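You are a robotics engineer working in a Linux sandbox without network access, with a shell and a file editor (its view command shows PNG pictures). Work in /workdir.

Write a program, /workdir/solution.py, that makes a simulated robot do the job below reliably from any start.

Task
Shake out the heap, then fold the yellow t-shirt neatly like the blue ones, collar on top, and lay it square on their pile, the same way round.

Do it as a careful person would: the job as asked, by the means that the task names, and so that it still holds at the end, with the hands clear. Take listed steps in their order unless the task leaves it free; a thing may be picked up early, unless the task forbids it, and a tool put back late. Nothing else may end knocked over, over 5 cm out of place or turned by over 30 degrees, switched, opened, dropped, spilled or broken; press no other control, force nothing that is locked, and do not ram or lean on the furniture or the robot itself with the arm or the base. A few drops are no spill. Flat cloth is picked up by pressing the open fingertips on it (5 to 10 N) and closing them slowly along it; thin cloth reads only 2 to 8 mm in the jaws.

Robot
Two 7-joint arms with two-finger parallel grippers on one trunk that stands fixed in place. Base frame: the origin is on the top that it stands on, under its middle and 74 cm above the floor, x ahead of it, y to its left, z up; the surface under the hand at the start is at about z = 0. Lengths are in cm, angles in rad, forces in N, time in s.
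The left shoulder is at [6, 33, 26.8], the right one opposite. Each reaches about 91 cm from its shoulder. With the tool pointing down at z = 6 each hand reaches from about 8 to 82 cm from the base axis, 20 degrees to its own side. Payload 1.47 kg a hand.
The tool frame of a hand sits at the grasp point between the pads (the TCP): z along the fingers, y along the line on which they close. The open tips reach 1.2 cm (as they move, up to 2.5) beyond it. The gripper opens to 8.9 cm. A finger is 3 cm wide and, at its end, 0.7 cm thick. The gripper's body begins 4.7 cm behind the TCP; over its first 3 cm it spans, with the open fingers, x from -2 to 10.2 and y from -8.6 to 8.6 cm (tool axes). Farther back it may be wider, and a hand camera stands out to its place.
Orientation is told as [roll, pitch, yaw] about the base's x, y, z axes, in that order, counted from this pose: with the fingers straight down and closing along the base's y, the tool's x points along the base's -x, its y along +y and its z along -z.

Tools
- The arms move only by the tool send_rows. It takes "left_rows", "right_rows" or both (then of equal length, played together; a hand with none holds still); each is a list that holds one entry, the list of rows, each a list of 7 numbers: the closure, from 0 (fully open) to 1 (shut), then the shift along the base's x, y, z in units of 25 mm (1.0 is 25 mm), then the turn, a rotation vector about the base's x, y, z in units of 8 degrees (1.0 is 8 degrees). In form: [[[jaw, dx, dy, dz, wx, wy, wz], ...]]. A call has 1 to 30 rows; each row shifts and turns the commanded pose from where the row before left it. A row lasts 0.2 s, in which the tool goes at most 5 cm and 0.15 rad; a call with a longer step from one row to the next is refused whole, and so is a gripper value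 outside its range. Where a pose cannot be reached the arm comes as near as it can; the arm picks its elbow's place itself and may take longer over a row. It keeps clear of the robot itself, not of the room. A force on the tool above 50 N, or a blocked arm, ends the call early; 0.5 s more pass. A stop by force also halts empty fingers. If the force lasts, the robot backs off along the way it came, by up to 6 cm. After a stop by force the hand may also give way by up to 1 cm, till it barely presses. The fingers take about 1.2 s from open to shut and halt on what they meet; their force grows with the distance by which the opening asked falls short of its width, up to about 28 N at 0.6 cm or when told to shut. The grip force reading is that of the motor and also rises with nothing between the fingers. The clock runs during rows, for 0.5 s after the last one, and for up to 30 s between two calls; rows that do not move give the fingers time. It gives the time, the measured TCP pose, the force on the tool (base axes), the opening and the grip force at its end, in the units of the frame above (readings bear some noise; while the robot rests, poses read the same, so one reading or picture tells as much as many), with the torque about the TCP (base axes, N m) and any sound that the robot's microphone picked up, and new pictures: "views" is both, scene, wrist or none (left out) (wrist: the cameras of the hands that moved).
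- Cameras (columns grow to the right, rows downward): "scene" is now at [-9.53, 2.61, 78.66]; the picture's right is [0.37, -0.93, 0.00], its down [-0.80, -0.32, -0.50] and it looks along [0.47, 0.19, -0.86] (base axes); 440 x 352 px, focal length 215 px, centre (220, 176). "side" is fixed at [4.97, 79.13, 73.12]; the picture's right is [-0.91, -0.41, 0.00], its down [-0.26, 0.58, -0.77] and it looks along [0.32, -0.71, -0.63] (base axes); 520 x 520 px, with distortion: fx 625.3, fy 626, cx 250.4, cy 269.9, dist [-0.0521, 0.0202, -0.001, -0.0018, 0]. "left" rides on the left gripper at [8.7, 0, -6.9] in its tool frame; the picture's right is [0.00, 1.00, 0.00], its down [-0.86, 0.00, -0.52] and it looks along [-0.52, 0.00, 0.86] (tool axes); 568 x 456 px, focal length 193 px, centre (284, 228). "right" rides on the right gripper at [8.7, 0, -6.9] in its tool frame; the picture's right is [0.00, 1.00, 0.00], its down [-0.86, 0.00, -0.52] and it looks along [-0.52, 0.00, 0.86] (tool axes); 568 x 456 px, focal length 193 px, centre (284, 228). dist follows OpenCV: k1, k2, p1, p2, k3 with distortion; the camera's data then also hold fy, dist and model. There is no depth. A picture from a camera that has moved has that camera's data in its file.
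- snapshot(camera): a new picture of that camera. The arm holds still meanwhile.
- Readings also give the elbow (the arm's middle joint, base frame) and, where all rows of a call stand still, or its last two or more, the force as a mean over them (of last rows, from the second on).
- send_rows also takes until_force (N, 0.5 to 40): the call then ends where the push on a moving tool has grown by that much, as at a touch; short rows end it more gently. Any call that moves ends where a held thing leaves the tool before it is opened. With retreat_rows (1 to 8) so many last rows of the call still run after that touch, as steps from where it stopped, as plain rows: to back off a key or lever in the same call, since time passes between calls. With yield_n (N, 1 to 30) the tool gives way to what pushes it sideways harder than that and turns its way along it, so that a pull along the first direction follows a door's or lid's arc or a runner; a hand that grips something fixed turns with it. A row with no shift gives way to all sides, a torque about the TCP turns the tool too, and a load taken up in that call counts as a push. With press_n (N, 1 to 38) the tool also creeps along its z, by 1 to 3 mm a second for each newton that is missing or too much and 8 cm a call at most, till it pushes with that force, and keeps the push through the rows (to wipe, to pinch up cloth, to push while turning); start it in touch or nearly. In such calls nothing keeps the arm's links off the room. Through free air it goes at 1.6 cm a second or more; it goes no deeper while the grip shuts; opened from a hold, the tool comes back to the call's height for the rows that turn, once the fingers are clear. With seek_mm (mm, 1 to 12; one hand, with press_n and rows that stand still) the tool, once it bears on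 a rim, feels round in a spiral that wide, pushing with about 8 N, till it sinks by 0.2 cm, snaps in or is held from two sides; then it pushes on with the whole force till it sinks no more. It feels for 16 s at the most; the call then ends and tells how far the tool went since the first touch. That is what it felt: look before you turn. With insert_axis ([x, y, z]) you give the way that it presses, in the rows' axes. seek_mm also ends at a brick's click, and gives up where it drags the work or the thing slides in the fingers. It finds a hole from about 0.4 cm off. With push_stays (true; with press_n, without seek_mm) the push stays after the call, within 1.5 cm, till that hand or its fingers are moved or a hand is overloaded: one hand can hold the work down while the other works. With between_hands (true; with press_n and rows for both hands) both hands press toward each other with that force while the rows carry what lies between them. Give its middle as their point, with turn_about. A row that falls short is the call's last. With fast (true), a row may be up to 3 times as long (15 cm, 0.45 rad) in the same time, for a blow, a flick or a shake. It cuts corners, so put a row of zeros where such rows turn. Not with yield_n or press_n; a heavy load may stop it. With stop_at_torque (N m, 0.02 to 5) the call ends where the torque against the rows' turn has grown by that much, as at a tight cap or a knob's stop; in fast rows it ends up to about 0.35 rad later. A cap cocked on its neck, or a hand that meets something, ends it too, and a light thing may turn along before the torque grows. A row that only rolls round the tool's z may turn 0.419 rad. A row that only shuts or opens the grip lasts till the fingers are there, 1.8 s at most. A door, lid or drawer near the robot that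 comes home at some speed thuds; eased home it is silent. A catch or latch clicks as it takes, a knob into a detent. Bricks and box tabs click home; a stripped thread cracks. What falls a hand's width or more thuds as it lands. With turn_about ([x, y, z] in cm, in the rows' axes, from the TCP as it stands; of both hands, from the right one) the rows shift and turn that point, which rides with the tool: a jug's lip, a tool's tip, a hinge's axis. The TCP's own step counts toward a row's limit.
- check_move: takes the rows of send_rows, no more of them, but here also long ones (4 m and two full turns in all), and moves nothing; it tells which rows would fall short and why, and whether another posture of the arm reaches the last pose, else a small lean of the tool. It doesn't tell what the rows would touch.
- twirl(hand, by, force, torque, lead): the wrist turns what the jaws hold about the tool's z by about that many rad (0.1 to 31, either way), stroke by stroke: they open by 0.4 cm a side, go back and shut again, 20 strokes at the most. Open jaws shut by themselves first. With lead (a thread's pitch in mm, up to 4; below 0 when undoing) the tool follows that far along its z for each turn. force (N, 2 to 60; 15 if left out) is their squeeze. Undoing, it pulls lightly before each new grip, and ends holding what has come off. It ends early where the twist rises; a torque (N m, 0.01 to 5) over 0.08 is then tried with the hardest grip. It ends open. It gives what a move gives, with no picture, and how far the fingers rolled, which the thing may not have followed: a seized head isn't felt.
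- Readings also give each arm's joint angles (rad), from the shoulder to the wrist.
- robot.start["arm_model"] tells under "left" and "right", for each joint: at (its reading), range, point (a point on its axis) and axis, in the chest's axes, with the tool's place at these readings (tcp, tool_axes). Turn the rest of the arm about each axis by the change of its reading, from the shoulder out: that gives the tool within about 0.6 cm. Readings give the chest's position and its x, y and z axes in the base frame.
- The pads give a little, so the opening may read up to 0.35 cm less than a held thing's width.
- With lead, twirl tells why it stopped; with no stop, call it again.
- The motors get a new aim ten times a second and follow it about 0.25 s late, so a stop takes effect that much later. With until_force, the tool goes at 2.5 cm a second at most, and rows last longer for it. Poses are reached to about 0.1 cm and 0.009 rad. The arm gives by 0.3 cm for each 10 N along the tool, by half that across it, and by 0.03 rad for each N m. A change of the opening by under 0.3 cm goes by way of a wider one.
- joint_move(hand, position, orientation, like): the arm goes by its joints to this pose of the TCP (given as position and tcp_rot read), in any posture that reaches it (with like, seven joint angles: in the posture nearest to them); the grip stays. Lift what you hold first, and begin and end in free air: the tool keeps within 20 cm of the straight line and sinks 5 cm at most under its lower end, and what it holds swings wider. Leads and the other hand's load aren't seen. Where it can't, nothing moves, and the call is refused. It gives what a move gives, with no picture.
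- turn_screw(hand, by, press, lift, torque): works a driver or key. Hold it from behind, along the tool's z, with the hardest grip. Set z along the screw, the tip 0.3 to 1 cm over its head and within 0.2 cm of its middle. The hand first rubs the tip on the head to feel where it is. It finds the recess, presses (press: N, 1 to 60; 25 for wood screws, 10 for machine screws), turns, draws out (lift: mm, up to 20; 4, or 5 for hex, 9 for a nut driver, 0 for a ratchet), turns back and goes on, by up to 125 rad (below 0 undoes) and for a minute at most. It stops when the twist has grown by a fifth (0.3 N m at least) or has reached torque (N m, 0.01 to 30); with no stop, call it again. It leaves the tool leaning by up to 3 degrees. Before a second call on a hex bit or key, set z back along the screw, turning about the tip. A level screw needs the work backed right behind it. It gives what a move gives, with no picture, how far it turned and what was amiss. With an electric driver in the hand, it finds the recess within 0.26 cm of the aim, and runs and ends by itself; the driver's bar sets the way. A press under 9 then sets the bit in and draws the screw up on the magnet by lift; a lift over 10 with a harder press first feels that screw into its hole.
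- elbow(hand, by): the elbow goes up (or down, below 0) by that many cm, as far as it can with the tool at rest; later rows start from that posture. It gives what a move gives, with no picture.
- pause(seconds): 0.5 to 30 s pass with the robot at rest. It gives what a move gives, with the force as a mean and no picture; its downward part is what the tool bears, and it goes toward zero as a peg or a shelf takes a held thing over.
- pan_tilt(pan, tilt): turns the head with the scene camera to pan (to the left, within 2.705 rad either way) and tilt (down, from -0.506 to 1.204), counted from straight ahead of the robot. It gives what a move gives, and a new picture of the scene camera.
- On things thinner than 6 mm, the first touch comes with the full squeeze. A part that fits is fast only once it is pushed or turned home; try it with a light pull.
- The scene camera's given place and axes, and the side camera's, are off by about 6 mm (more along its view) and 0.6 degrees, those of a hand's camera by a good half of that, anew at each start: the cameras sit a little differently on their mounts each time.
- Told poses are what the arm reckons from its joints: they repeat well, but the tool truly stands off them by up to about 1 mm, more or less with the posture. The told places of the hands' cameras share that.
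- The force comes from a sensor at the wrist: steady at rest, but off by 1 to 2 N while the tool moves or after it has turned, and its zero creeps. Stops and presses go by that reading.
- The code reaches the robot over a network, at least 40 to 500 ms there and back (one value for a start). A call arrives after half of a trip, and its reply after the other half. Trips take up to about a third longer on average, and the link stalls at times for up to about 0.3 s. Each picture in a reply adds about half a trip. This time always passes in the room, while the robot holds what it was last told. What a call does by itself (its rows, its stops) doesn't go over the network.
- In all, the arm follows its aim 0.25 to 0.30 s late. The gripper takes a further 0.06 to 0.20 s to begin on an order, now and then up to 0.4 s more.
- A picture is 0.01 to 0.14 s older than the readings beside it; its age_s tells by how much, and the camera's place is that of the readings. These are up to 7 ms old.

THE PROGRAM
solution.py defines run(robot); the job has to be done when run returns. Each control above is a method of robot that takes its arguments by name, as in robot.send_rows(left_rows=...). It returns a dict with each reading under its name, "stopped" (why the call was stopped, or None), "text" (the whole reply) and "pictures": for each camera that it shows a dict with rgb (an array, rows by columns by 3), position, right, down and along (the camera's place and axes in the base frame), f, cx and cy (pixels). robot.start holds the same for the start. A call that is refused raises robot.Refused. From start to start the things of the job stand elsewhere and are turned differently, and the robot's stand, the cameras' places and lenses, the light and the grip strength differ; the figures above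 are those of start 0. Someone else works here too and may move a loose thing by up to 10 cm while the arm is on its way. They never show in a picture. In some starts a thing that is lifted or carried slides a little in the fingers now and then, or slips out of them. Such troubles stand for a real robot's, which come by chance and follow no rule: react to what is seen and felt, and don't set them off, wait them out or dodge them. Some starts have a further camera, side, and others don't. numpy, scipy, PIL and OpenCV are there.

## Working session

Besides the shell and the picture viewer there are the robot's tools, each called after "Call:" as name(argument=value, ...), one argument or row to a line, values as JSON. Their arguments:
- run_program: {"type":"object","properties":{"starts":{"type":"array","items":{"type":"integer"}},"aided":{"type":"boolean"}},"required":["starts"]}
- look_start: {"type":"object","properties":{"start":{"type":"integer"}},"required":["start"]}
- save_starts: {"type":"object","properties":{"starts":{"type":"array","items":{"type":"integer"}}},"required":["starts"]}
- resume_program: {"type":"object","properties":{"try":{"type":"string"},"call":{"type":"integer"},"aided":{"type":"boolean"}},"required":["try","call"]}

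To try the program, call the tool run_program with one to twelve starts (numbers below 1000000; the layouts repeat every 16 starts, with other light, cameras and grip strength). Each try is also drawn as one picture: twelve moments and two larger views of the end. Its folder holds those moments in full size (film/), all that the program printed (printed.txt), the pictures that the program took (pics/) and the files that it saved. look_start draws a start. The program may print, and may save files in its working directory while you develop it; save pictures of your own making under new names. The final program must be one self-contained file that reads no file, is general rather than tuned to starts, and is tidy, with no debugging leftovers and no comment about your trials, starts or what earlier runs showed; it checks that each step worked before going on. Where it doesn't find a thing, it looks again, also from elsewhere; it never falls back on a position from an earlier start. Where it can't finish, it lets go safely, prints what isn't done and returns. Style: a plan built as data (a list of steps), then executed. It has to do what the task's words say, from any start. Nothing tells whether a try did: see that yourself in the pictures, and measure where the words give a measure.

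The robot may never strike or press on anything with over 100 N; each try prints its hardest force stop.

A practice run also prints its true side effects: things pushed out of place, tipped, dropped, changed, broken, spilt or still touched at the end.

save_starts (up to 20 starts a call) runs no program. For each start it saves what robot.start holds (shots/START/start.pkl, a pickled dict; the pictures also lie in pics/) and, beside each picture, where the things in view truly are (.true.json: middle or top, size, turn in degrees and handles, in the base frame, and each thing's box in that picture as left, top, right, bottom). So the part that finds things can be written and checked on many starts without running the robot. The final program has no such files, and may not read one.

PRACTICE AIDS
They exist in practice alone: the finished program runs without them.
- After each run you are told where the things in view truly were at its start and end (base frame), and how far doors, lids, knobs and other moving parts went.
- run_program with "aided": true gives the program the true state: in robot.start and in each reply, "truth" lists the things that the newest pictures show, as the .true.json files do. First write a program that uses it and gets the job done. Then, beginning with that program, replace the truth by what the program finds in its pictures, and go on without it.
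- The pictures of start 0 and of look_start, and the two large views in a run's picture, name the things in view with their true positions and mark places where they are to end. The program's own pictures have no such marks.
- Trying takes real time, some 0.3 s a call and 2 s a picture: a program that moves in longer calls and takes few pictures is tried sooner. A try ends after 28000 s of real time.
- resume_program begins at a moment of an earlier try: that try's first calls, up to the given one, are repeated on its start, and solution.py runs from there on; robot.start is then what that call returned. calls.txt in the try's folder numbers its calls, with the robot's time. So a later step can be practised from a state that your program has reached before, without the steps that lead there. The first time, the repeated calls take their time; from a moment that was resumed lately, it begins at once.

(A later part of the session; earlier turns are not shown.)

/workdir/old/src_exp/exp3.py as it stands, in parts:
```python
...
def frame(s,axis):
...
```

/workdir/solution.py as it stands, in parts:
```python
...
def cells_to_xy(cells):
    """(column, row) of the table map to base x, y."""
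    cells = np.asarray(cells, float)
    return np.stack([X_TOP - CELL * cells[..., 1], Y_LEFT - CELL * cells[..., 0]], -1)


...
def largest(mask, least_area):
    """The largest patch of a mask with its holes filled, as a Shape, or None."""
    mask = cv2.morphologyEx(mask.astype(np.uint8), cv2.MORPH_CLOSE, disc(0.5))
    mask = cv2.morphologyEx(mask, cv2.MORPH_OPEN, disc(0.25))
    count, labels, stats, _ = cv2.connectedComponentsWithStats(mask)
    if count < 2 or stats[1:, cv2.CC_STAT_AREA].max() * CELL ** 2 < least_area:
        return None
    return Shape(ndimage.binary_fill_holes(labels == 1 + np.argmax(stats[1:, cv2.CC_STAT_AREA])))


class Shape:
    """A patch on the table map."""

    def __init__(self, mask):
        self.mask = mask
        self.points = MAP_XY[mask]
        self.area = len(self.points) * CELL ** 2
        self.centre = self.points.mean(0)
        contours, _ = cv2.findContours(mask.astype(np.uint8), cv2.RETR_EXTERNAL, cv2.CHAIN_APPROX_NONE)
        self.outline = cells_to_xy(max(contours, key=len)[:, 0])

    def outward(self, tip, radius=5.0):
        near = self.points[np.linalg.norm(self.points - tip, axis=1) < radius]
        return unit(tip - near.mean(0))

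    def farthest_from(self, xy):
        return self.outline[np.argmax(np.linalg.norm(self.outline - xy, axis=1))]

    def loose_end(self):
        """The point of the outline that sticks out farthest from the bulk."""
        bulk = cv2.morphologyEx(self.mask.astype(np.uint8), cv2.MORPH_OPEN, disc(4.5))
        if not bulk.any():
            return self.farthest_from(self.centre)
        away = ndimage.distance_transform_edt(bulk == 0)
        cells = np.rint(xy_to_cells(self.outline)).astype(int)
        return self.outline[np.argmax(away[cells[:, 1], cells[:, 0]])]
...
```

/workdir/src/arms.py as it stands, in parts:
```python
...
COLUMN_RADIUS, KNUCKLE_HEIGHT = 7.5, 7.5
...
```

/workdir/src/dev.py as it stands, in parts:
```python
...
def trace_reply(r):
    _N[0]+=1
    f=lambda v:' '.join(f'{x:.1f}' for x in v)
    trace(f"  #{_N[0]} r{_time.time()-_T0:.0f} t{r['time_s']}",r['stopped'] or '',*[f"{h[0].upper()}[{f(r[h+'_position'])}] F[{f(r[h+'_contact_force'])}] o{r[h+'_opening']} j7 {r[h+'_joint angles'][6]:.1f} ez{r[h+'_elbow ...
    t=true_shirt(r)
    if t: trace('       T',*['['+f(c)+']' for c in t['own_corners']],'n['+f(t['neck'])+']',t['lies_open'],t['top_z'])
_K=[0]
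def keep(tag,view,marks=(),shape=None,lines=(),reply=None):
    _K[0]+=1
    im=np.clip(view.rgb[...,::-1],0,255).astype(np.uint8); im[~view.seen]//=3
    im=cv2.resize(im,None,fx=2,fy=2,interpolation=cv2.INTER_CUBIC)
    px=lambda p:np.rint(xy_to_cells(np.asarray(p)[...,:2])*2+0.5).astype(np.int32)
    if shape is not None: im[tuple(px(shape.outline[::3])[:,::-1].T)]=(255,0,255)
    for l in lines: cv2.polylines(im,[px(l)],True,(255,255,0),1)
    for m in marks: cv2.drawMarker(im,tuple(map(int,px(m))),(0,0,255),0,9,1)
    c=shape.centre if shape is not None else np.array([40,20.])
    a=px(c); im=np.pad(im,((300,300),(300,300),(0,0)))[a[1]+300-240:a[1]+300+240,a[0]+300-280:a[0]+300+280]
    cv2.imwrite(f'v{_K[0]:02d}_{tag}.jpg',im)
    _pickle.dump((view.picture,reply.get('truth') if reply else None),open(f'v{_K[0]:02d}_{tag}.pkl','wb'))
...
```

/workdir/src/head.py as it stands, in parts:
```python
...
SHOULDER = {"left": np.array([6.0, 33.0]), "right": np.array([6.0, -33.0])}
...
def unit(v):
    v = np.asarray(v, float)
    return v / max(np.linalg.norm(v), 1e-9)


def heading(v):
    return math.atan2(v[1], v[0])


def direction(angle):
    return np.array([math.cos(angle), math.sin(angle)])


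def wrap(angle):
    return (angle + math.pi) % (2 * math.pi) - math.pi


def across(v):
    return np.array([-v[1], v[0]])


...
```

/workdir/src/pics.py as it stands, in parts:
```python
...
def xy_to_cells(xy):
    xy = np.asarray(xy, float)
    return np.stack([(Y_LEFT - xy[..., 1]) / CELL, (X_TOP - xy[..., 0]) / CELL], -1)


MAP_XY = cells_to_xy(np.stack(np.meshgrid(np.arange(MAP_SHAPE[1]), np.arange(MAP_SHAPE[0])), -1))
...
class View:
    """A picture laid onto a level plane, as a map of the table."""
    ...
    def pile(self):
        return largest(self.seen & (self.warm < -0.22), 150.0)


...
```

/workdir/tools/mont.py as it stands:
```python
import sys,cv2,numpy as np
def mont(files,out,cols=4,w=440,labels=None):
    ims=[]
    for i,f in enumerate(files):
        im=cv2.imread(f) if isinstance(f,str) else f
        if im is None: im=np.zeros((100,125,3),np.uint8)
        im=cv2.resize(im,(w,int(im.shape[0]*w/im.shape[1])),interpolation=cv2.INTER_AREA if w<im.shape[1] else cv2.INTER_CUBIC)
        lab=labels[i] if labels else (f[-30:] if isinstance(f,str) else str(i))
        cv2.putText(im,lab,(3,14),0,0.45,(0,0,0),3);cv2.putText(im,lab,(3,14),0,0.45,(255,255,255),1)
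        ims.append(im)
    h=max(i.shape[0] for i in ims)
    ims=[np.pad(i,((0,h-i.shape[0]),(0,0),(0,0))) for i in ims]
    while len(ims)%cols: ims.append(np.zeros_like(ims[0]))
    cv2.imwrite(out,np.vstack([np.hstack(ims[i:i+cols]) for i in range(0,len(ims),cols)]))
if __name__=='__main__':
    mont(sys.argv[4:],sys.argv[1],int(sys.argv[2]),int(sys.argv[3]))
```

Call:
run_program(
  starts=[8,9,10,11,12,13,14,15],
  aided=true,
)

```text
start 8: the program ran to its end; ended at 14 s after 4 calls; force stops 0; side effects: none; picture: runs/022_start8/film.png
truly, at the start (base frame, cm): yellow t-shirt middle [25.2, 34.9, 3.5], its own corners (two of the hem, then the upper outer ends) [[23.3, 39.4, 0.1], [26.2, 35.0, 0.1], [20.7, 24.1, 0.1], [21.1, 32.5, 0.1]], the middle of its top edge [22.6, 32.1, 5.8], 16% lying open; red barrel plug middle [47.0, 0.7, 0.6], turned -176.0 degrees; red barrel plug middle [42.6, 0.7, 0.6], turned -3.0 degrees; red link lead middle [44.8, 8.0, 0.3]; blue barrel plug middle [37.0, 0.7, 0.6], turned 180.0 degrees; blue barrel plug middle [32.6, 0.7, 0.6], turned 0.0 degrees; blue link lead middle [34.8, 10.0, 0.2]; white barrel plug middle [27.0, 0.7, 0.6], turned -176.0 degrees; white link lead middle [24.8, 7.5, 0.3]; white barrel plug middle [22.6, 0.7, 0.6], turned -4.0 degrees; wiring chart middle [61.2, -30.0, 13.3], turned -90.0 degrees
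truly, at the end (base frame, cm): yellow t-shirt middle [25.2, 34.9, 3.5], its own corners (two of the hem, then the upper outer ends) [[23.3, 39.4, 0.1], [26.2, 35.0, 0.1], [20.7, 24.1, 0.1], [21.1, 32.5, 0.1]], the middle of its top edge [22.6, 32.1, 5.8], 16% lying open; folded blue t-shirt middle [16.5, 96.4, 4.0], turned -91.0 degrees; folded blue t-shirt middle [17.4, 96.6, 1.9], turned -94.0 degrees; pile board middle [17.0, 96.6, 0.5], turned -92.0 degrees; blue barrel plug middle [32.6, 0.7, 0.6], turned 0.0 degrees; white barrel plug middle [27.0, 0.7, 0.6], turned -176.0 degrees

start 9: the program ran to its end; ended at 15 s after 4 calls; force stops 0; side effects: none; picture: runs/022_start9/film.png
truly, at the start (base frame, cm): yellow t-shirt middle [25.0, 8.4, 3.5], its own corners (two of the hem, then the upper outer ends) [[21.8, 12.0, 0.1], [26.0, 8.7, 0.1], [24.0, -3.3, 0.1], [21.9, 4.8, 0.1]], the middle of its top edge [23.4, 4.9, 5.8], 16% lying open; red link lead middle [39.8, -22.0, 0.3]; blue link lead middle [29.8, -20.0, 0.2]; red barrel plug middle [37.6, -29.3, 0.6], turned -3.0 degrees; red barrel plug middle [42.0, -29.3, 0.6], turned -176.0 degrees; blue barrel plug middle [32.0, -29.3, 0.6], turned 180.0 degrees; blue barrel plug middle [27.6, -29.3, 0.6], turned 0.0 degrees; white link lead middle [19.8, -22.5, 0.3]; white barrel plug middle [22.0, -29.3, 0.6], turned -176.0 degrees; white barrel plug middle [17.6, -29.3, 0.6], turned -4.0 degrees
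truly, at the end (base frame, cm): yellow t-shirt middle [25.0, 8.4, 3.5], its own corners (two of the hem, then the upper outer ends) [[21.8, 12.0, 0.1], [26.0, 8.7, 0.1], [24.0, -3.3, 0.1], [21.9, 4.8, 0.1]], the middle of its top edge [23.4, 4.9, 5.8], 16% lying open; folded blue t-shirt middle [10.6, 74.2, 4.0], turned -108.0 degrees; folded blue t-shirt middle [11.6, 74.3, 1.9], turned -110.0 degrees; pile board middle [11.2, 74.3, 0.5], turned -109.0 degrees; blue barrel plug middle [32.0, -29.3, 0.6], turned 180.0 degrees; blue barrel plug middle [27.6, -29.3, 0.6], turned 0.0 degrees; red barrel plug middle [37.6, -29.3, 0.6], turned -3.0 degrees; white barrel plug middle [22.0, -29.3, 0.6], turned -176.0 degrees; red barrel plug middle [42.0, -29.3, 0.6], turned -176.0 degrees; white barrel plug middle [17.6, -29.3, 0.6], turned -4.0 degrees

start 10: the program ran to its end; ended at 14 s after 4 calls; force stops 0; side effects: none; picture: runs/022_start10/film.png
truly, at the start (base frame, cm): yellow t-shirt middle [35.4, 1.3, 3.5], its own corners (two of the hem, then the upper outer ends) [[33.3, 5.7, 0.1], [36.5, 1.4, 0.1], [31.4, -9.7, 0.1], [31.5, -1.3, 0.1]], the middle of its top edge [33.0, -1.6, 5.8], 17% lying open; red link lead middle [44.8, -27.0, 0.3]; blue link lead middle [34.8, -25.0, 0.2]; red barrel plug middle [42.6, -34.3, 0.6], turned -3.0 degrees; red barrel plug middle [47.0, -34.3, 0.6], turned -176.0 degrees; blue barrel plug middle [37.0, -34.3, 0.6], turned 180.0 degrees; blue barrel plug middle [32.6, -34.3, 0.6], turned 0.0 degrees; white link lead middle [24.8, -27.5, 0.3]; white barrel plug middle [27.0, -34.3, 0.6], turned -175.0 degrees; white barrel plug middle [22.6, -34.3, 0.6], turned -4.0 degrees
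truly, at the end (base frame, cm): yellow t-shirt middle [35.4, 1.3, 3.5], its own corners (two of the hem, then the upper outer ends) [[33.3, 5.7, 0.1], [36.5, 1.4, 0.1], [31.4, -9.7, 0.1], [31.5, -1.3, 0.1]], the middle of its top edge [33.0, -1.6, 5.8], 17% lying open; folded blue t-shirt middle [14.1, 64.4, 4.0], turned -115.0 degrees; folded blue t-shirt middle [15.1, 64.9, 1.9], turned -117.0 degrees; pile board middle [14.7, 64.4, 0.5], turned -116.0 degrees; blue barrel plug middle [32.6, -34.3, 0.6], turned 0.0 degrees; white barrel plug middle [27.0, -34.3, 0.6], turned -175.0 degrees; blue barrel plug middle [37.0, -34.3, 0.6], turned 180.0 degrees; white barrel plug middle [22.6, -34.3, 0.6], turned -4.0 degrees; red barrel plug middle [42.6, -34.3, 0.6], turned -3.0 degrees; white link lead middle [24.8, -27.5, 0.3]

start 11: the program ran to its end; ended at 14 s after 4 calls; force stops 0; side effects: none; picture: runs/022_start11/film.png
truly, at the start (base frame, cm): yellow t-shirt middle [31.3, -12.5, 3.5], its own corners (two of the hem, then the upper outer ends) [[27.8, -9.1, 0.1], [32.2, -12.1, 0.1], [31.1, -24.2, 0.1], [28.4, -16.3, 0.1]], the middle of its top edge [29.9, -16.1, 5.8], 16% lying open; red barrel plug middle [37.6, -44.3, 0.6], turned -3.0 degrees; red barrel plug middle [42.0, -44.3, 0.6], turned -176.0 degrees; blue barrel plug middle [32.0, -44.3, 0.6], turned 180.0 degrees; blue barrel plug middle [27.6, -44.3, 0.6], turned 0.0 degrees; red link lead middle [39.8, -37.0, 0.3]; white barrel plug middle [22.0, -44.3, 0.6], turned -176.0 degrees; blue link lead middle [29.8, -35.0, 0.2]; wiring chart middle [56.2, -75.0, 13.3], turned -90.0 degrees; white barrel plug middle [17.6, -44.3, 0.6], turned -4.0 degrees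; white link lead middle [19.8, -37.5, 0.3]
truly, at the end (base frame, cm): yellow t-shirt middle [31.3, -12.5, 3.5], its own corners (two of the hem, then the upper outer ends) [[27.8, -9.1, 0.1], [32.2, -12.1, 0.1], [31.1, -24.2, 0.1], [28.4, -16.3, 0.1]], the middle of its top edge [29.9, -16.1, 5.8], 16% lying open; folded blue t-shirt middle [13.2, 57.6, 4.0], turned -78.0 degrees; folded blue t-shirt middle [14.2, 58.9, 1.9], turned -81.0 degrees; pile board middle [13.6, 58.0, 0.5], turned -79.0 degrees; blue barrel plug middle [32.0, -44.3, 0.6], turned 180.0 degrees; blue barrel plug middle [27.6, -44.3, 0.6], turned 0.0 degrees; red barrel plug middle [37.6, -44.3, 0.6], turned -3.0 degrees; white barrel plug middle [22.0, -44.3, 0.6], turned -176.0 degrees

start 12: the program ran to its end; ended at 14 s after 4 calls; force stops 0; side effects: none; picture: runs/022_start12/film.png
truly, at the start (base frame, cm): yellow t-shirt middle [25.8, 37.3, 3.5], its own corners (two of the hem, then the upper outer ends) [[24.5, 42.0, 0.1], [26.8, 37.2, 0.1], [19.8, 27.2, 0.1], [21.4, 35.5, 0.1]], the middle of its top edge [22.8, 34.9, 5.8], 17% lying open; red barrel plug middle [47.0, 0.7, 0.6], turned -176.0 degrees; red barrel plug middle [42.6, 0.7, 0.6], turned -3.0 degrees; red link lead middle [44.8, 8.0, 0.3]; blue barrel plug middle [37.0, 0.7, 0.6], turned 180.0 degrees; blue link lead middle [34.8, 10.0, 0.2]; blue barrel plug middle [32.6, 0.7, 0.6], turned 0.0 degrees; white barrel plug middle [27.0, 0.7, 0.6], turned -175.0 degrees; white link lead middle [24.8, 7.5, 0.3]; white barrel plug middle [22.6, 0.7, 0.6], turned -4.0 degrees; wiring chart middle [61.2, -30.0, 13.3], turned -90.0 degrees
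truly, at the end (base frame, cm): yellow t-shirt middle [25.8, 37.3, 3.5], its own corners (two of the hem, then the upper outer ends) [[24.5, 42.0, 0.1], [26.8, 37.2, 0.1], [19.8, 27.2, 0.1], [21.4, 35.5, 0.1]], the middle of its top edge [22.8, 34.9, 5.8], 17% lying open; folded blue t-shirt middle [14.8, 99.0, 4.0], turned -111.0 degrees; folded blue t-shirt middle [15.8, 99.3, 1.9], turned -114.0 degrees; pile board middle [15.4, 99.1, 0.5], turned -113.0 degrees; blue barrel plug middle [32.6, 0.7, 0.6], turned 0.0 degrees; white barrel plug middle [27.0, 0.7, 0.6], turned -175.0 degrees

start 13: the program ran to its end; ended at 15 s after 4 calls; force stops 0; side effects: none; picture: runs/022_start13/film.png
truly, at the start (base frame, cm): yellow t-shirt middle [26.3, 2.9, 3.5], its own corners (two of the hem, then the upper outer ends) [[22.7, 6.2, 0.1], [27.2, 3.3, 0.1], [26.6, -8.8, 0.1], [23.6, -1.0, 0.1]], the middle of its top edge [25.1, -0.8, 5.8], 16% lying open; red link lead middle [39.8, -27.0, 0.3]; blue link lead middle [29.8, -25.0, 0.2]; red barrel plug middle [42.0, -34.3, 0.6], turned -176.0 degrees; red barrel plug middle [37.6, -34.3, 0.6], turned -3.0 degrees; blue barrel plug middle [32.0, -34.3, 0.6], turned 180.0 degrees; blue barrel plug middle [27.6, -34.3, 0.6], turned 0.0 degrees; white link lead middle [19.8, -27.5, 0.3]; white barrel plug middle [22.0, -34.3, 0.6], turned -175.0 degrees; white barrel plug middle [17.6, -34.3, 0.6], turned -4.0 degrees
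truly, at the end (base frame, cm): yellow t-shirt middle [26.3, 2.9, 3.5], its own corners (two of the hem, then the upper outer ends) [[22.7, 6.2, 0.1], [27.2, 3.3, 0.1], [26.6, -8.8, 0.1], [23.6, -1.0, 0.1]], the middle of its top edge [25.1, -0.8, 5.8], 16% lying open; folded blue t-shirt middle [10.9, 67.9, 4.0], turned -115.0 degrees; folded blue t-shirt middle [11.9, 68.4, 1.9], turned -118.0 degrees; pile board middle [11.5, 67.9, 0.5], turned -117.0 degrees; blue barrel plug middle [32.0, -34.3, 0.6], turned 180.0 degrees; blue barrel plug middle [27.6, -34.3, 0.6], turned 0.0 degrees; red barrel plug middle [37.6, -34.3, 0.6], turned -3.0 degrees; white barrel plug middle [22.0, -34.3, 0.6], turned -175.0 degrees; red barrel plug middle [42.0, -34.3, 0.6], turned -176.0 degrees; white barrel plug middle [17.6, -34.3, 0.6], turned -4.0 degrees

start 14: the program ran to its end; ended at 14 s after 4 calls; force stops 0; side effects: none; picture: runs/022_start14/film.png
truly, at the start (base frame, cm): yellow t-shirt middle [32.5, 8.1, 3.5], its own corners (two of the hem, then the upper outer ends) [[31.2, 12.8, 0.1], [33.5, 8.0, 0.1], [26.5, -1.9, 0.1], [28.1, 6.3, 0.1]], the middle of its top edge [29.5, 5.7, 5.8], 16% lying open; blue link lead middle [34.8, -20.0, 0.2]; red link lead middle [44.8, -22.0, 0.3]; white link lead middle [24.8, -22.5, 0.3]; blue barrel plug middle [37.0, -29.3, 0.6], turned 180.0 degrees; red barrel plug middle [42.6, -29.3, 0.6], turned -3.0 degrees; blue barrel plug middle [32.6, -29.3, 0.6], turned 0.0 degrees; red barrel plug middle [47.0, -29.3, 0.6], turned -176.0 degrees; white barrel plug middle [27.0, -29.3, 0.6], turned -175.0 degrees; white barrel plug middle [22.6, -29.3, 0.6], turned -4.0 degrees
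truly, at the end (base frame, cm): yellow t-shirt middle [32.5, 8.1, 3.5], its own corners (two of the hem, then the upper outer ends) [[31.2, 12.8, 0.1], [33.5, 8.0, 0.1], [26.5, -1.9, 0.1], [28.1, 6.3, 0.1]], the middle of its top edge [29.5, 5.7, 5.8], 16% lying open; folded blue t-shirt middle [17.9, 66.1, 4.0], turned -100.0 degrees; folded blue t-shirt middle [18.8, 65.7, 1.9], turned -102.0 degrees; pile board middle [18.5, 66.3, 0.5], turned -101.0 degrees; blue barrel plug middle [32.6, -29.3, 0.6], turned 0.0 degrees; white barrel plug middle [27.0, -29.3, 0.6], turned -175.0 degrees; blue barrel plug middle [37.0, -29.3, 0.6], turned 180.0 degrees; white barrel plug middle [22.6, -29.3, 0.6], turned -4.0 degrees; red barrel plug middle [42.6, -29.3, 0.6], turned -3.0 degrees; white link lead middle [24.8, -22.5, 0.3]

start 15: the program ran to its end; ended at 13 s after 4 calls; force stops 0; side effects: none; picture: runs/022_start15/film.png
truly, at the start (base frame, cm): yellow t-shirt middle [36.7, 14.2, 3.5], its own corners (two of the hem, then the upper outer ends) [[32.9, 17.3, 0.1], [37.6, 14.7, 0.1], [37.6, 2.5, 0.1], [34.2, 10.2, 0.1]], the middle of its top edge [35.6, 10.5, 5.8], 16% lying open; red link lead middle [44.8, -12.0, 0.3]; blue link lead middle [34.8, -10.0, 0.2]; red barrel plug middle [47.0, -19.3, 0.6], turned -176.0 degrees; red barrel plug middle [42.6, -19.3, 0.6], turned -3.0 degrees; blue barrel plug middle [37.0, -19.3, 0.6], turned 180.0 degrees; blue barrel plug middle [32.6, -19.3, 0.6], turned 0.0 degrees; white link lead middle [24.8, -12.5, 0.3]
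truly, at the end (base frame, cm): yellow t-shirt middle [36.7, 14.2, 3.5], its own corners (two of the hem, then the upper outer ends) [[32.9, 17.3, 0.1], [37.6, 14.7, 0.1], [37.6, 2.5, 0.1], [34.2, 10.2, 0.1]], the middle of its top edge [35.6, 10.5, 5.8], 16% lying open; folded blue t-shirt middle [12.2, 77.0, 4.0], turned -100.0 degrees; folded blue t-shirt middle [13.1, 76.5, 1.9], turned -102.0 degrees; pile board middle [12.8, 77.1, 0.5], turned -101.0 degrees; blue barrel plug middle [32.6, -19.3, 0.6], turned 0.0 degrees; white barrel plug middle [27.0, -19.3, 0.6], turned -176.0 degrees; blue barrel plug middle [37.0, -19.3, 0.6], turned 180.0 degrees; white barrel plug middle [22.6, -19.3, 0.6], turned -4.0 degrees; red barrel plug middle [42.6, -19.3, 0.6], turned -3.0 degrees
```

```bash
cd /workdir && cat > tools/lib.py <<'EOF'
import sys,glob,pickle,os
os.makedirs('/tmp/fake',exist_ok=True); os.chdir('/tmp/fake')
sys.path.insert(0,'/workdir/tools')
from mont import mont
def load(*parts):
    g={}
    exec(''.join(open(f'/workdir/src/{p}.py').read() for p in parts),g); return g
def survey(n,tag):
    return pickle.load(open(glob.glob(f'/workdir/runs/02[12]_start{n}/v*_{tag}.pkl')[0],'rb'))
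EOF
cat > /tmp/t.py <<'EOF'
sys_path='/workdir/tools'
import sys; sys.path.insert(0,sys_path)
from lib import *
globals().update(load('head','arms','pics','dev'))
ims=[];ls=[]
for n in range(16):
    p,T=survey(n,'pile'); v=View(p,4.5); s=v.pile(); a=np.rint(xy_to_cells(s.centre)).astype(int)
    im=np.pad(v.rgb[...,::-1].astype(np.uint8),((100,100),(100,100),(0,0)))[a[1]+20:a[1]+180,a[0]+20:a[0]+180]
    ims.append(im); ls.append(str(n))
mont(ims,'/workdir/view/a.png',6,320,ls)
ims=[];ls=[]
for n in (0,4,8,11):
    for tag in('heap','seek'):
        p,T=survey(n,tag); v=View(p,0.3); im=v.rgb[...,::-1].astype(np.uint8); im[~v.seen]//=2; ims.append(im); ls.append(f'{n}{tag}')
mont(ims,'/workdir/view/b.png',2,720,ls)
EOF
python3 /tmp/t.py
```

```text
(no output)
```

View /workdir/view/a.png

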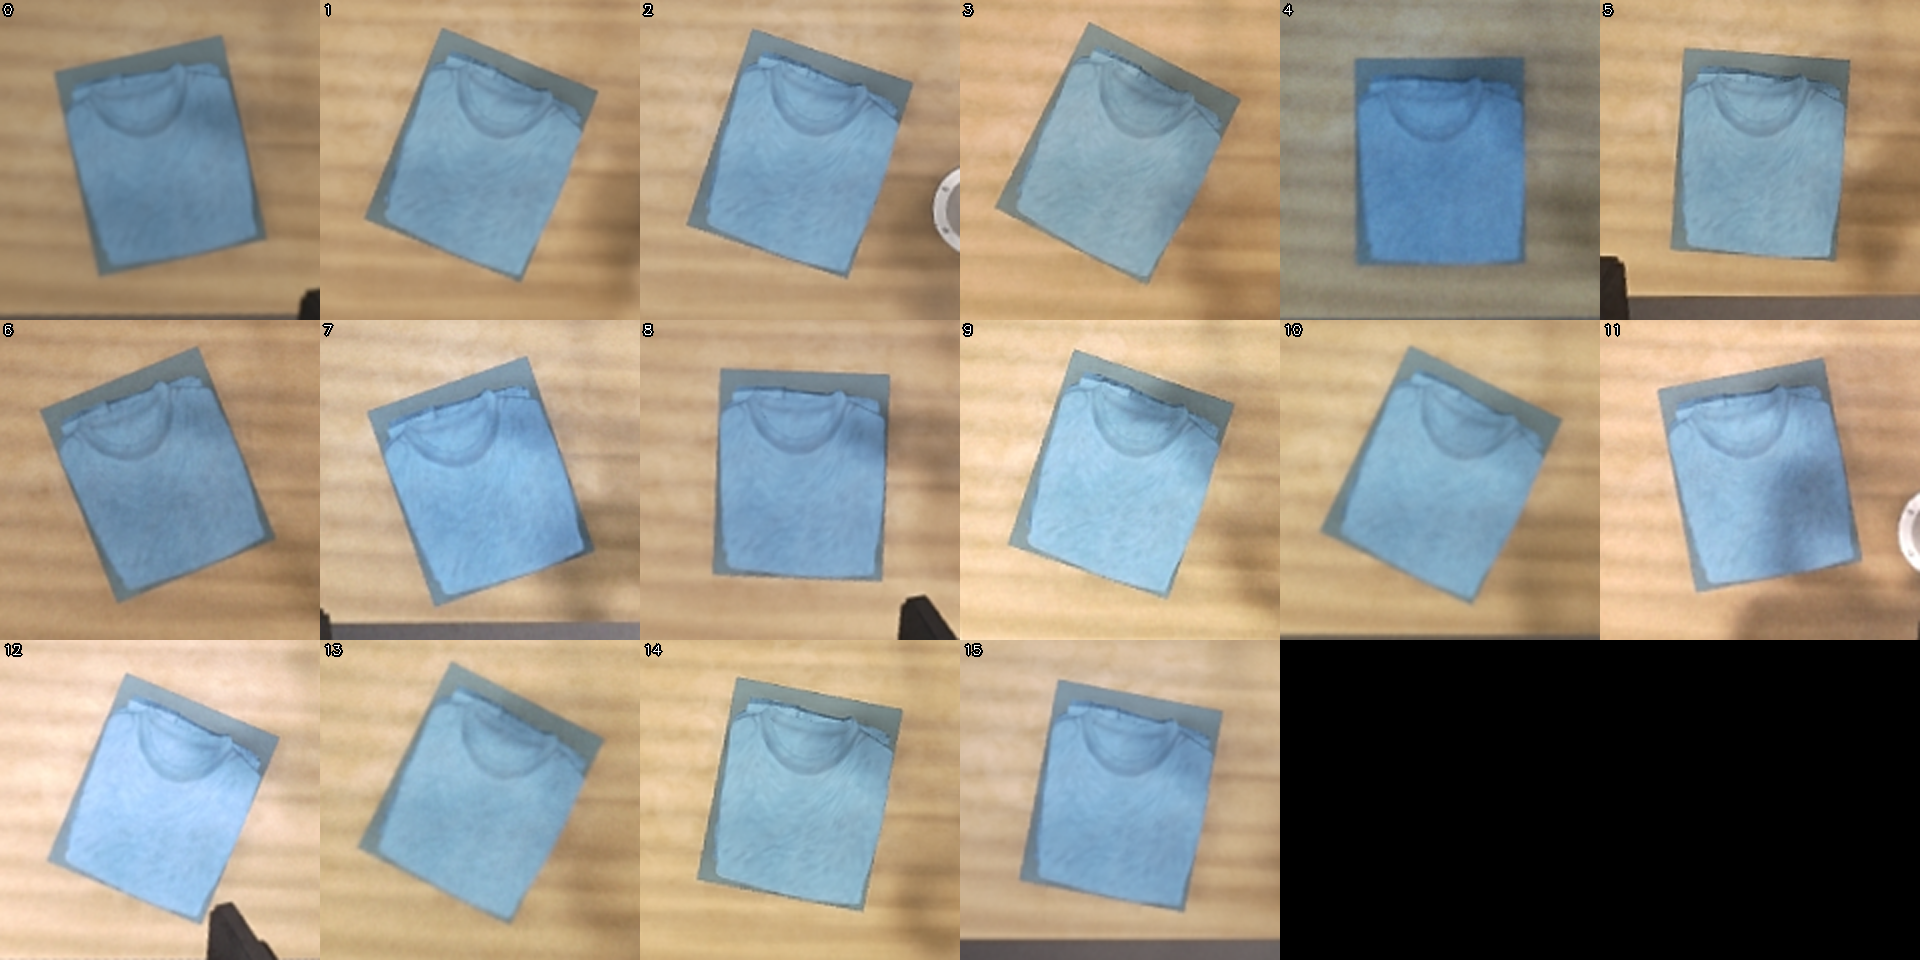

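View /workdir/view/b.png

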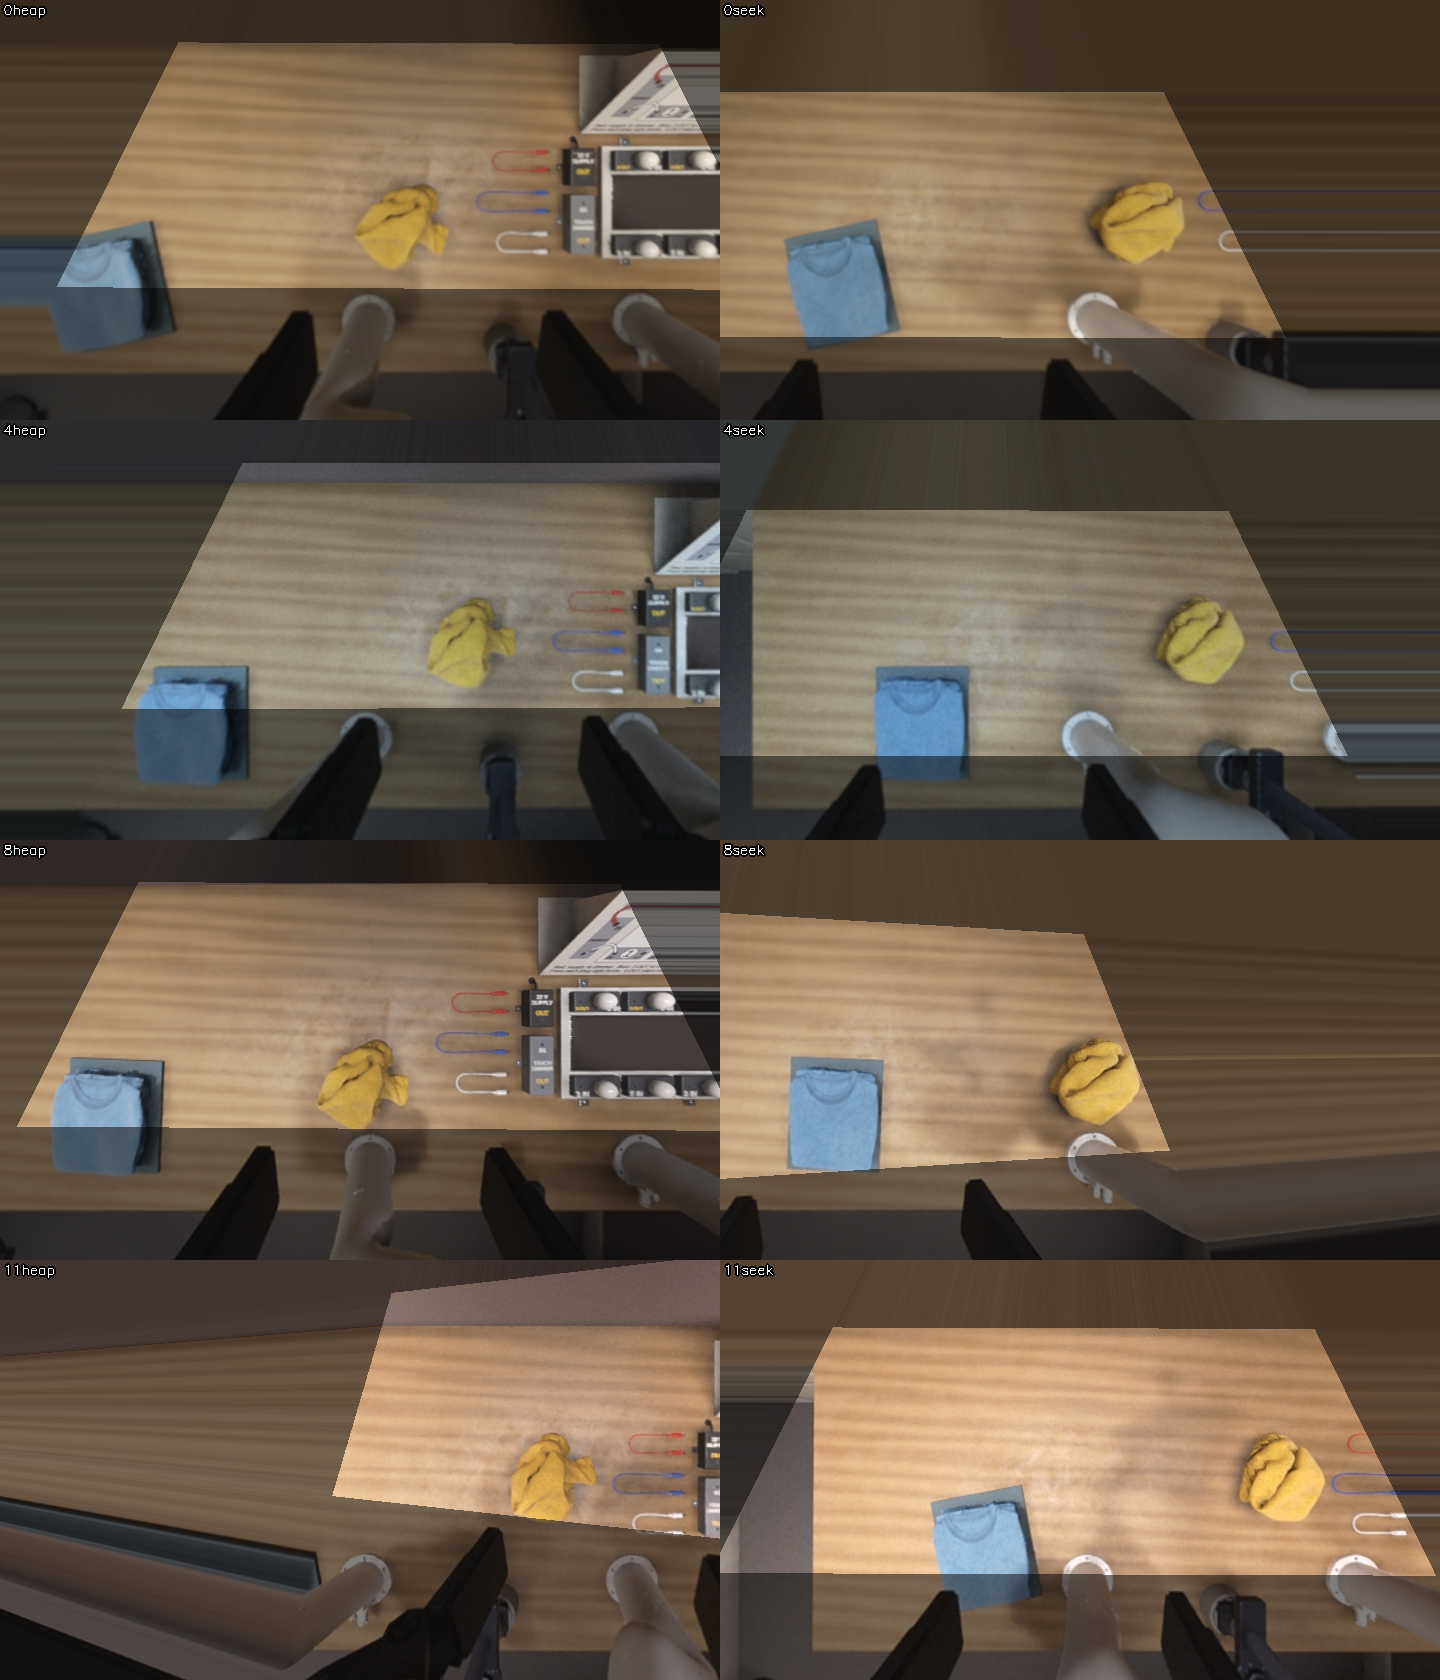

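```bash
cd /workdir && grep -h "^off" runs/02[12]_*/log.txt | cut -c1-200; cat > /tmp/t.py <<'EOF'
import sys; sys.path.insert(0,'/workdir/tools')
from lib import *
globals().update(load('head','arms','pics','dev'))
for n in range(16):
    p,T=survey(n,'pile'); v=View(p,0.9); T={t['name']:t for t in T}; b=T['pile board']; c=np.array(b['centre'][:2]); ax=direction(math.radians(b['yaw']+90))
    u=(MAP_XY-c)@ax; w=(MAP_XY-c)@across(ax)
    L=np.log(cv2.GaussianBlur(v.rgb,(0,0),0.8)+8)
    wood=np.median(L[v.seen&(MAP_XY[...,0]>10)&(MAP_XY[...,0]<65)],0)
    R=L-wood
    f=lambda m:' '.join(f'{x:5.2f}' for x in (*np.percentile((R[...,2]-R[...,0])[m],[5,50,95]),*np.percentile((R[...,2]-R[...,1])[m],[5,50,95]),np.median(R[...,2][m])))
    print(n,np.round(wood[0]-wood[2],2),'blue',f((abs(u+2)<9)&(abs(w)<8)),'| board',f((abs(u-13.2)<0.4)&(abs(w)<10)))
EOF
python3 /tmp/t.py
```

```text
0 0.43 blue  0.82  0.86  0.89  0.41  0.42  0.43  0.44 | board  0.50  0.57  0.59  0.25  0.28  0.29  0.14
1 0.49 blue  0.82  0.86  0.89  0.41  0.43  0.45  0.50 | board  0.43  0.57  0.61  0.24  0.30  0.32  0.18
2 0.44 blue  0.80  0.84  0.87  0.40  0.41  0.43  0.47 | board  0.41  0.57  0.60  0.23  0.30  0.32  0.17
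3 0.53 blue  0.75  0.78  0.81  0.40  0.41  0.42  0.46 | board  0.52  0.55  0.57  0.29  0.30  0.31  0.08
4 0.21 blue  0.84  0.87  0.91  0.40  0.42  0.44  0.49 | board  0.54  0.61  0.64  0.27  0.30  0.31  0.14
5 0.53 blue  0.82  0.85  0.88  0.41  0.43  0.44  0.52 | board  0.59  0.59  0.61  0.30  0.31  0.32  0.19
6 0.48 blue  0.85  0.88  0.92  0.42  0.44  0.46  0.47 | board  0.49  0.60  0.62  0.26  0.30  0.31  0.18
7 0.34 blue  0.79  0.83  0.87  0.37  0.39  0.42  0.42 | board  0.49  0.59  0.61  0.25  0.29  0.30  0.17
8 0.38 blue  0.78  0.81  0.85  0.38  0.39  0.42  0.44 | board  0.30  0.50  0.57  0.17  0.26  0.28  0.12
9 0.42 blue  0.73  0.77  0.81  0.39  0.40  0.41  0.49 | board  0.54  0.55  0.57  0.29  0.30  0.31  0.15
10 0.45 blue  0.81  0.84  0.88  0.41  0.43  0.44  0.49 | board  0.56  0.59  0.60  0.29  0.30  0.31  0.19
11 0.46 blue  0.79  0.83  0.88  0.38  0.41  0.45  0.41 | board  0.30  0.49  0.58  0.18  0.26  0.30  0.19
12 0.26 blue  0.58  0.63  0.69  0.30  0.32  0.33  0.37 | board  0.00  0.11  0.29  0.01  0.08  0.16  0.09
13 0.43 blue  0.77  0.80  0.84  0.40  0.41  0.42  0.45 | board  0.55  0.56  0.58  0.29  0.30  0.31  0.03
14 0.47 blue  0.78  0.81  0.85  0.41  0.42  0.44  0.49 | board  0.43  0.56  0.58  0.25  0.31  0.31  0.19
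15 0.37 blue  0.77  0.80  0.84  0.38  0.39  0.41  0.41 | board  0.36  0.53  0.58  0.21  0.28  0.30  0.18
```

```bash
cd /workdir && cat > src/pics.py <<'EOF'
# ---------------------------------------------------------------- pictures

CELL = 0.25
X_TOP, Y_LEFT, MAP_SHAPE = 85.0, 130.0, (420, 760)
BOARD_TOP, PILE_TOP, FOLDED_HEIGHT = 0.9, 4.8, 2.0


def cells_to_xy(cells):
    """(column, row) of the table map to base x, y."""
    cells = np.asarray(cells, float)
    return np.stack([X_TOP - CELL * cells[..., 1], Y_LEFT - CELL * cells[..., 0]], -1)


MAP_XY = cells_to_xy(np.stack(np.meshgrid(np.arange(MAP_SHAPE[1]), np.arange(MAP_SHAPE[0])), -1))
MAP_X, MAP_Y = MAP_XY[..., 0], MAP_XY[..., 1]


def read(layer, xy):
    """The values of a map at base points."""
    xy = np.asarray(xy, float)
    rows = np.clip(np.rint((X_TOP - xy[..., 0]) / CELL), 0, MAP_SHAPE[0] - 1).astype(int)
    columns = np.clip(np.rint((Y_LEFT - xy[..., 1]) / CELL), 0, MAP_SHAPE[1] - 1).astype(int)
    return layer[rows, columns]


def distance_to(mask):
    return cv2.distanceTransform((~mask).astype(np.uint8), cv2.DIST_L2, 5) * CELL


def within(xy, radius):
    return np.hypot(MAP_X - xy[0], MAP_Y - xy[1]) < radius


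def morph(mask, operation, radius):
    size = 2 * int(round(radius / CELL)) + 1
    disc = cv2.getStructuringElement(cv2.MORPH_ELLIPSE, (size, size))
    return cv2.morphologyEx(mask.astype(np.uint8), operation, disc) > 0


def patches(mask, least_area):
    """The connected patches of a mask that are at least so large, the largest first."""
    count, labels, stats, _ = cv2.connectedComponentsWithStats(mask.astype(np.uint8))
    areas = stats[:, cv2.CC_STAT_AREA] * CELL ** 2
    return [labels == i for i in sorted(range(1, count), key=lambda i: -areas[i]) if areas[i] >= least_area]


def largest(mask, least_area):
    """The largest patch of a mask with its holes filled, as a Shape, or None."""
    found = patches(morph(morph(mask, cv2.MORPH_CLOSE, 0.5), cv2.MORPH_OPEN, 0.25), least_area)
    return Shape(ndimage.binary_fill_holes(found[0])) if found else None


class Box:
    """A rectangle on the table, whose length runs along its axis."""

    def __init__(self, centre, angle, length, width):
        self.centre, self.angle, self.length, self.width = np.asarray(centre, float), angle, length, width
        self.axis = direction(angle)

    @classmethod
    def around(cls, points, about):
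        """The smallest rectangle round some points, with its axis nearest to a heading."""
        centre, _, degrees = cv2.minAreaRect(np.asarray(points, np.float32))
        angle = about + wrap(4 * (math.radians(degrees) - about)) / 4
        along, aside = cls(centre, angle, 0, 0).local(points)
        return cls(centre, angle, np.ptp(along), np.ptp(aside))

    def place(self, along, aside=0.0):
        return self.centre + np.multiply.outer(along, self.axis) + np.multiply.outer(aside, across(self.axis))

    def local(self, xy):
        away = np.asarray(xy) - self.centre
        return away @ self.axis, away @ across(self.axis)

    def mask(self, margin=0.0):
        along, aside = self.local(MAP_XY)
        return (abs(along) < self.length / 2 + margin) & (abs(aside) < self.width / 2 + margin)

    def seen_from(self, frame):
        """This box in the coordinates of another."""
        return Box(frame.local(self.centre), self.angle - frame.angle, self.length, self.width)

    def carried_by(self, frame):
        """The reverse of seen_from."""
        return Box(frame.place(*self.centre), self.angle + frame.angle, self.length, self.width)


class Shape:
    """A patch on the table map."""

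    def __init__(self, mask):
        self.mask = mask
        self.points = MAP_XY[mask]
        self.area = len(self.points) * CELL ** 2
        self.centre = self.points.mean(0)
        contours, _ = cv2.findContours(mask.astype(np.uint8), cv2.RETR_EXTERNAL, cv2.CHAIN_APPROX_NONE)
        self.outline = cells_to_xy(max(contours, key=len)[:, 0])

    def extreme(self, way):
        return self.outline[np.argmax(self.outline @ way)]

    def outward(self, tip, radius=5.0):
        near = self.points[np.linalg.norm(self.points - tip, axis=1) < radius]
        return unit(tip - near.mean(0))

    def loose_end(self):
        """The point of the outline that sticks out farthest from the bulk."""
        bulk = morph(self.mask, cv2.MORPH_OPEN, 4.5)
        away = distance_to(bulk if bulk.any() else within(self.centre, 1.0))
        return self.outline[np.argmax(read(away, self.outline))]


class View:
    """A picture laid onto a level plane as a map of the table, with its colours measured against the wood's."""

    def __init__(self, picture, z=0.5, on_hand=True):
        self.picture, self.on_hand = picture, on_hand
        away = np.dstack([MAP_XY, np.full(MAP_SHAPE, z)]) - np.asarray(picture["position"])
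        depth = np.maximum(away @ np.asarray(picture["along"]), 1e-3)
        right, down = away @ np.asarray(picture["right"]) / depth, away @ np.asarray(picture["down"]) / depth
        u = (picture["cx"] + picture["f"] * right - 0.5).astype(np.float32)
        v = (picture["cy"] + picture["f"] * down - 0.5).astype(np.float32)
        rgb = np.asarray(picture["rgb"], np.float32)
        self.seen = (u >= 0) & (u <= rgb.shape[1] - 1) & (v >= 0) & (v <= rgb.shape[0] - 1)
        if on_hand:
            self.seen &= (down < 0.16) | ((abs(right) < 0.34) & (down < 0.6))
        self.rgb = cv2.remap(rgb, u, v, cv2.INTER_LINEAR, borderMode=cv2.BORDER_REPLICATE)
        r, g, b = np.moveaxis(np.log(cv2.GaussianBlur(self.rgb, (0, 0), 0.8) + 8), 2, 0)
        self.table = self.seen & (MAP_X > 5) & (MAP_X < 65)
        self.yellow, self.blue, self.red, self.light = (
            layer - (np.median(layer[self.table]) if self.table.any() else 0.0)
            for layer in ((g - b) - 0.7 * (r - g), b - r, r - g, g))

    def at_height(self, z):
        return View(self.picture, z, self.on_hand)

    def shirt(self):
        return largest(self.seen & (self.yellow > 0.2), 40.0)

    def blue_level(self):
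        """How blue the bluest broad patch is."""
        return float(cv2.blur(np.where(self.seen, self.blue, 0.0), (33, 33)).max())

    def blue_shirts(self):
        """The blue cloth, told from the greyer board under it."""
        level = self.blue_level()
        if level < 0.5:
            return None
        return largest(morph(self.seen & (self.blue > 0.84 * level), cv2.MORPH_OPEN, 0.5), 250.0)

    def shows_whole(self, shape):
        return read(distance_to(~self.seen), shape.outline).min() > 1.0

    def far_edge(self):
        """Where the table ends ahead, or None if that is not in view."""
        step = cv2.Sobel(self.light - self.blue, cv2.CV_32F, 0, 1, ksize=5)
        usable = morph(self.seen, cv2.MORPH_ERODE, 0.75) & (MAP_X > 50)
        scores = [np.median(row[ok]) if ok.sum() > 120 else 0.0 for row, ok in zip(step, usable)]
        return float(MAP_X[np.argmax(scores), 0]) if max(scores) > 8.0 else None

    def clutter(self):
        """Whatever is neither bare wood nor the yellow shirt."""
        def odd(layer):
            around = cv2.medianBlur(np.clip(128 + 100 * layer, 0, 255).astype(np.uint8), 21)
            return layer - (around - 128.0) / 100
        things = (odd(self.blue) > 0.1) | (odd(self.red) > 0.08) | (self.blue > 0.32)
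        shirt = self.shirt()
        if shirt:
            things &= distance_to(shirt.mask) > 2.5
        return np.any([np.zeros(MAP_SHAPE, bool), *patches(things & self.seen, 2.0)], axis=0)


def find_pile(view, about):
    """The board and the top blue shirt as Boxes whose axes point to the collar end; None if they are not in view."""
    top = view.at_height(PILE_TOP)
    shirts = top.blue_shirts()
    if shirts is None or not top.shows_whole(shirts):
        return None
    box = Box.around(shirts.outline, about)
    creases = morph(shirts.mask, cv2.MORPH_ERODE, 1.5) * np.clip(cv2.GaussianBlur(top.light, (0, 0), 4) - top.light - 0.02, 0, None)
    angle = max(box.angle + np.arange(4) * math.pi / 2,
                key=lambda a: creases[Box(box.centre + 6.0 * direction(a), a, 7.0, 12.0).mask()].sum())
    return find_board(view, shirts, PILE_TOP, angle), Box.around(shirts.outline, angle)


def find_board(view, load, load_height, about):
    """The Box of the board under a load: what shows of it beside the load, and the load's own footprint."""
    low = view.at_height(BOARD_TOP)
    eye = np.asarray(view.picture["position"])
    shrink = (eye[2] - load_height) / (eye[2] - BOARD_TOP)
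    hidden = read(load.mask, eye[:2] + (MAP_XY - eye[:2]) * shrink)
    bare = low.seen & (low.blue > 0.28) & ~morph(hidden, cv2.MORPH_DILATE, 0.25) & (distance_to(load.mask) < 5.0)
    bare &= ~within(SHOULDER["left"], COLUMN_RADIUS)
    return Box.around(largest(bare | load.mask, 0.0).outline, about)


EOF
sed -i 's/^def keep/def xy_to_cells(xy):\n    xy=np.asarray(xy,float); return np.stack([(Y_LEFT-xy[...,1])\/CELL,(X_TOP-xy[...,0])\/CELL],-1)\ndef corners(b): return [b.place(i*b.length\/2,j*b.width\/2) for i,j in((1,1),(1,-1),(-1,-1),(-1,1))]\ndef keep/' src/dev.py
cat > /tmp/t.py <<'EOF'
import sys; sys.path.insert(0,'/workdir/tools')
from lib import *
globals().update(load('head','arms','pics','dev'))
import time
ims=[]
for n in range(16):
    p,T=survey(n,'pile'); t0=time.time(); v=View(p); T2=sorted([t for t in T if t['name'] in('pile board','folded blue t-shirt')],key=lambda t:t['centre'][2])
    r=find_pile(v,0.0); dt=time.time()-t0
    out=[]
    for b,t in zip(r,(T2[0],T2[-1])):
        tb=Box(t['centre'][:2],math.radians(t['yaw']+90),0,0); e=b.seen_from(tb)
        out.append(f'{e.centre[0]:5.1f} {e.centre[1]:5.1f} {math.degrees(wrap(e.angle)):5.1f} {e.length:5.1f} {e.width:5.1f}')
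    p,T=survey(n,'heap'); v=View(p,0.2); c=v.clutter()
    step = cv2.Sobel(v.light - v.blue, cv2.CV_32F, 0, 1, ksize=5)
    usable = morph(v.seen, cv2.MORPH_ERODE, 0.75) & (MAP_X > 50)
    scores = [np.median(row[ok]) if ok.sum() > 120 else 0.0 for row, ok in zip(step, usable)]
    print(n,' | '.join(out),round(dt,2),v.far_edge(),np.round(max(scores),1),np.round(max(scores[90:]),1))
    im=v.rgb[...,::-1].astype(np.uint8); im[~v.seen]//=2; im[c]=(255,0,255); ims.append(im[20:340,60:])
mont(ims,'/workdir/view/a.png',3,640)
EOF
python3 /tmp/t.py
```

```text
0  -0.2  -0.5   0.4  28.4  23.4 |   0.3  -0.5  -1.9  23.4  20.5 0.08 None 2.4 1.4
1  -0.1   0.4  -0.2  28.0  22.9 |   0.4   0.7  -1.6  23.1  20.3 0.06 69.5 13.5 1.5
2  -0.3  -0.2   0.6  28.0  23.0 |   0.3   0.0  -1.4  23.2  20.3 0.06 69.25 15.2 1.5
3   0.0   0.4   0.4  28.1  23.0 |   0.6   0.5  -0.6  23.4  20.3 0.06 None 2.2 1.2
4   0.0   0.3   0.0  27.8  23.2 |   0.8   0.4  -2.0  23.0  20.0 0.06 69.5 14.6 1.3
5   2.1  -0.3   0.2  24.9  22.7 |   1.6  -0.0  -0.8  22.6  19.8 0.06 69.75 15.4 1.5
6  -0.1  -0.0  -0.2  28.0  23.4 |   0.3  -0.2  -1.2  23.4  20.3 0.06 69.5 13.9 1.6
7  -0.0  -0.6   0.5  27.9  22.9 |   0.6  -0.6  -1.6  23.1  20.2 0.06 None 2.5 1.3Traceback (most recent call last):
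  File "/tmp/t.py", line 10, in <module>
    for b,t in zip(r,(T2[0],T2[-1])):
               ~~~^^^^^^^^^^^^^^^^^^
TypeError: 'NoneType' object is not iterable
```

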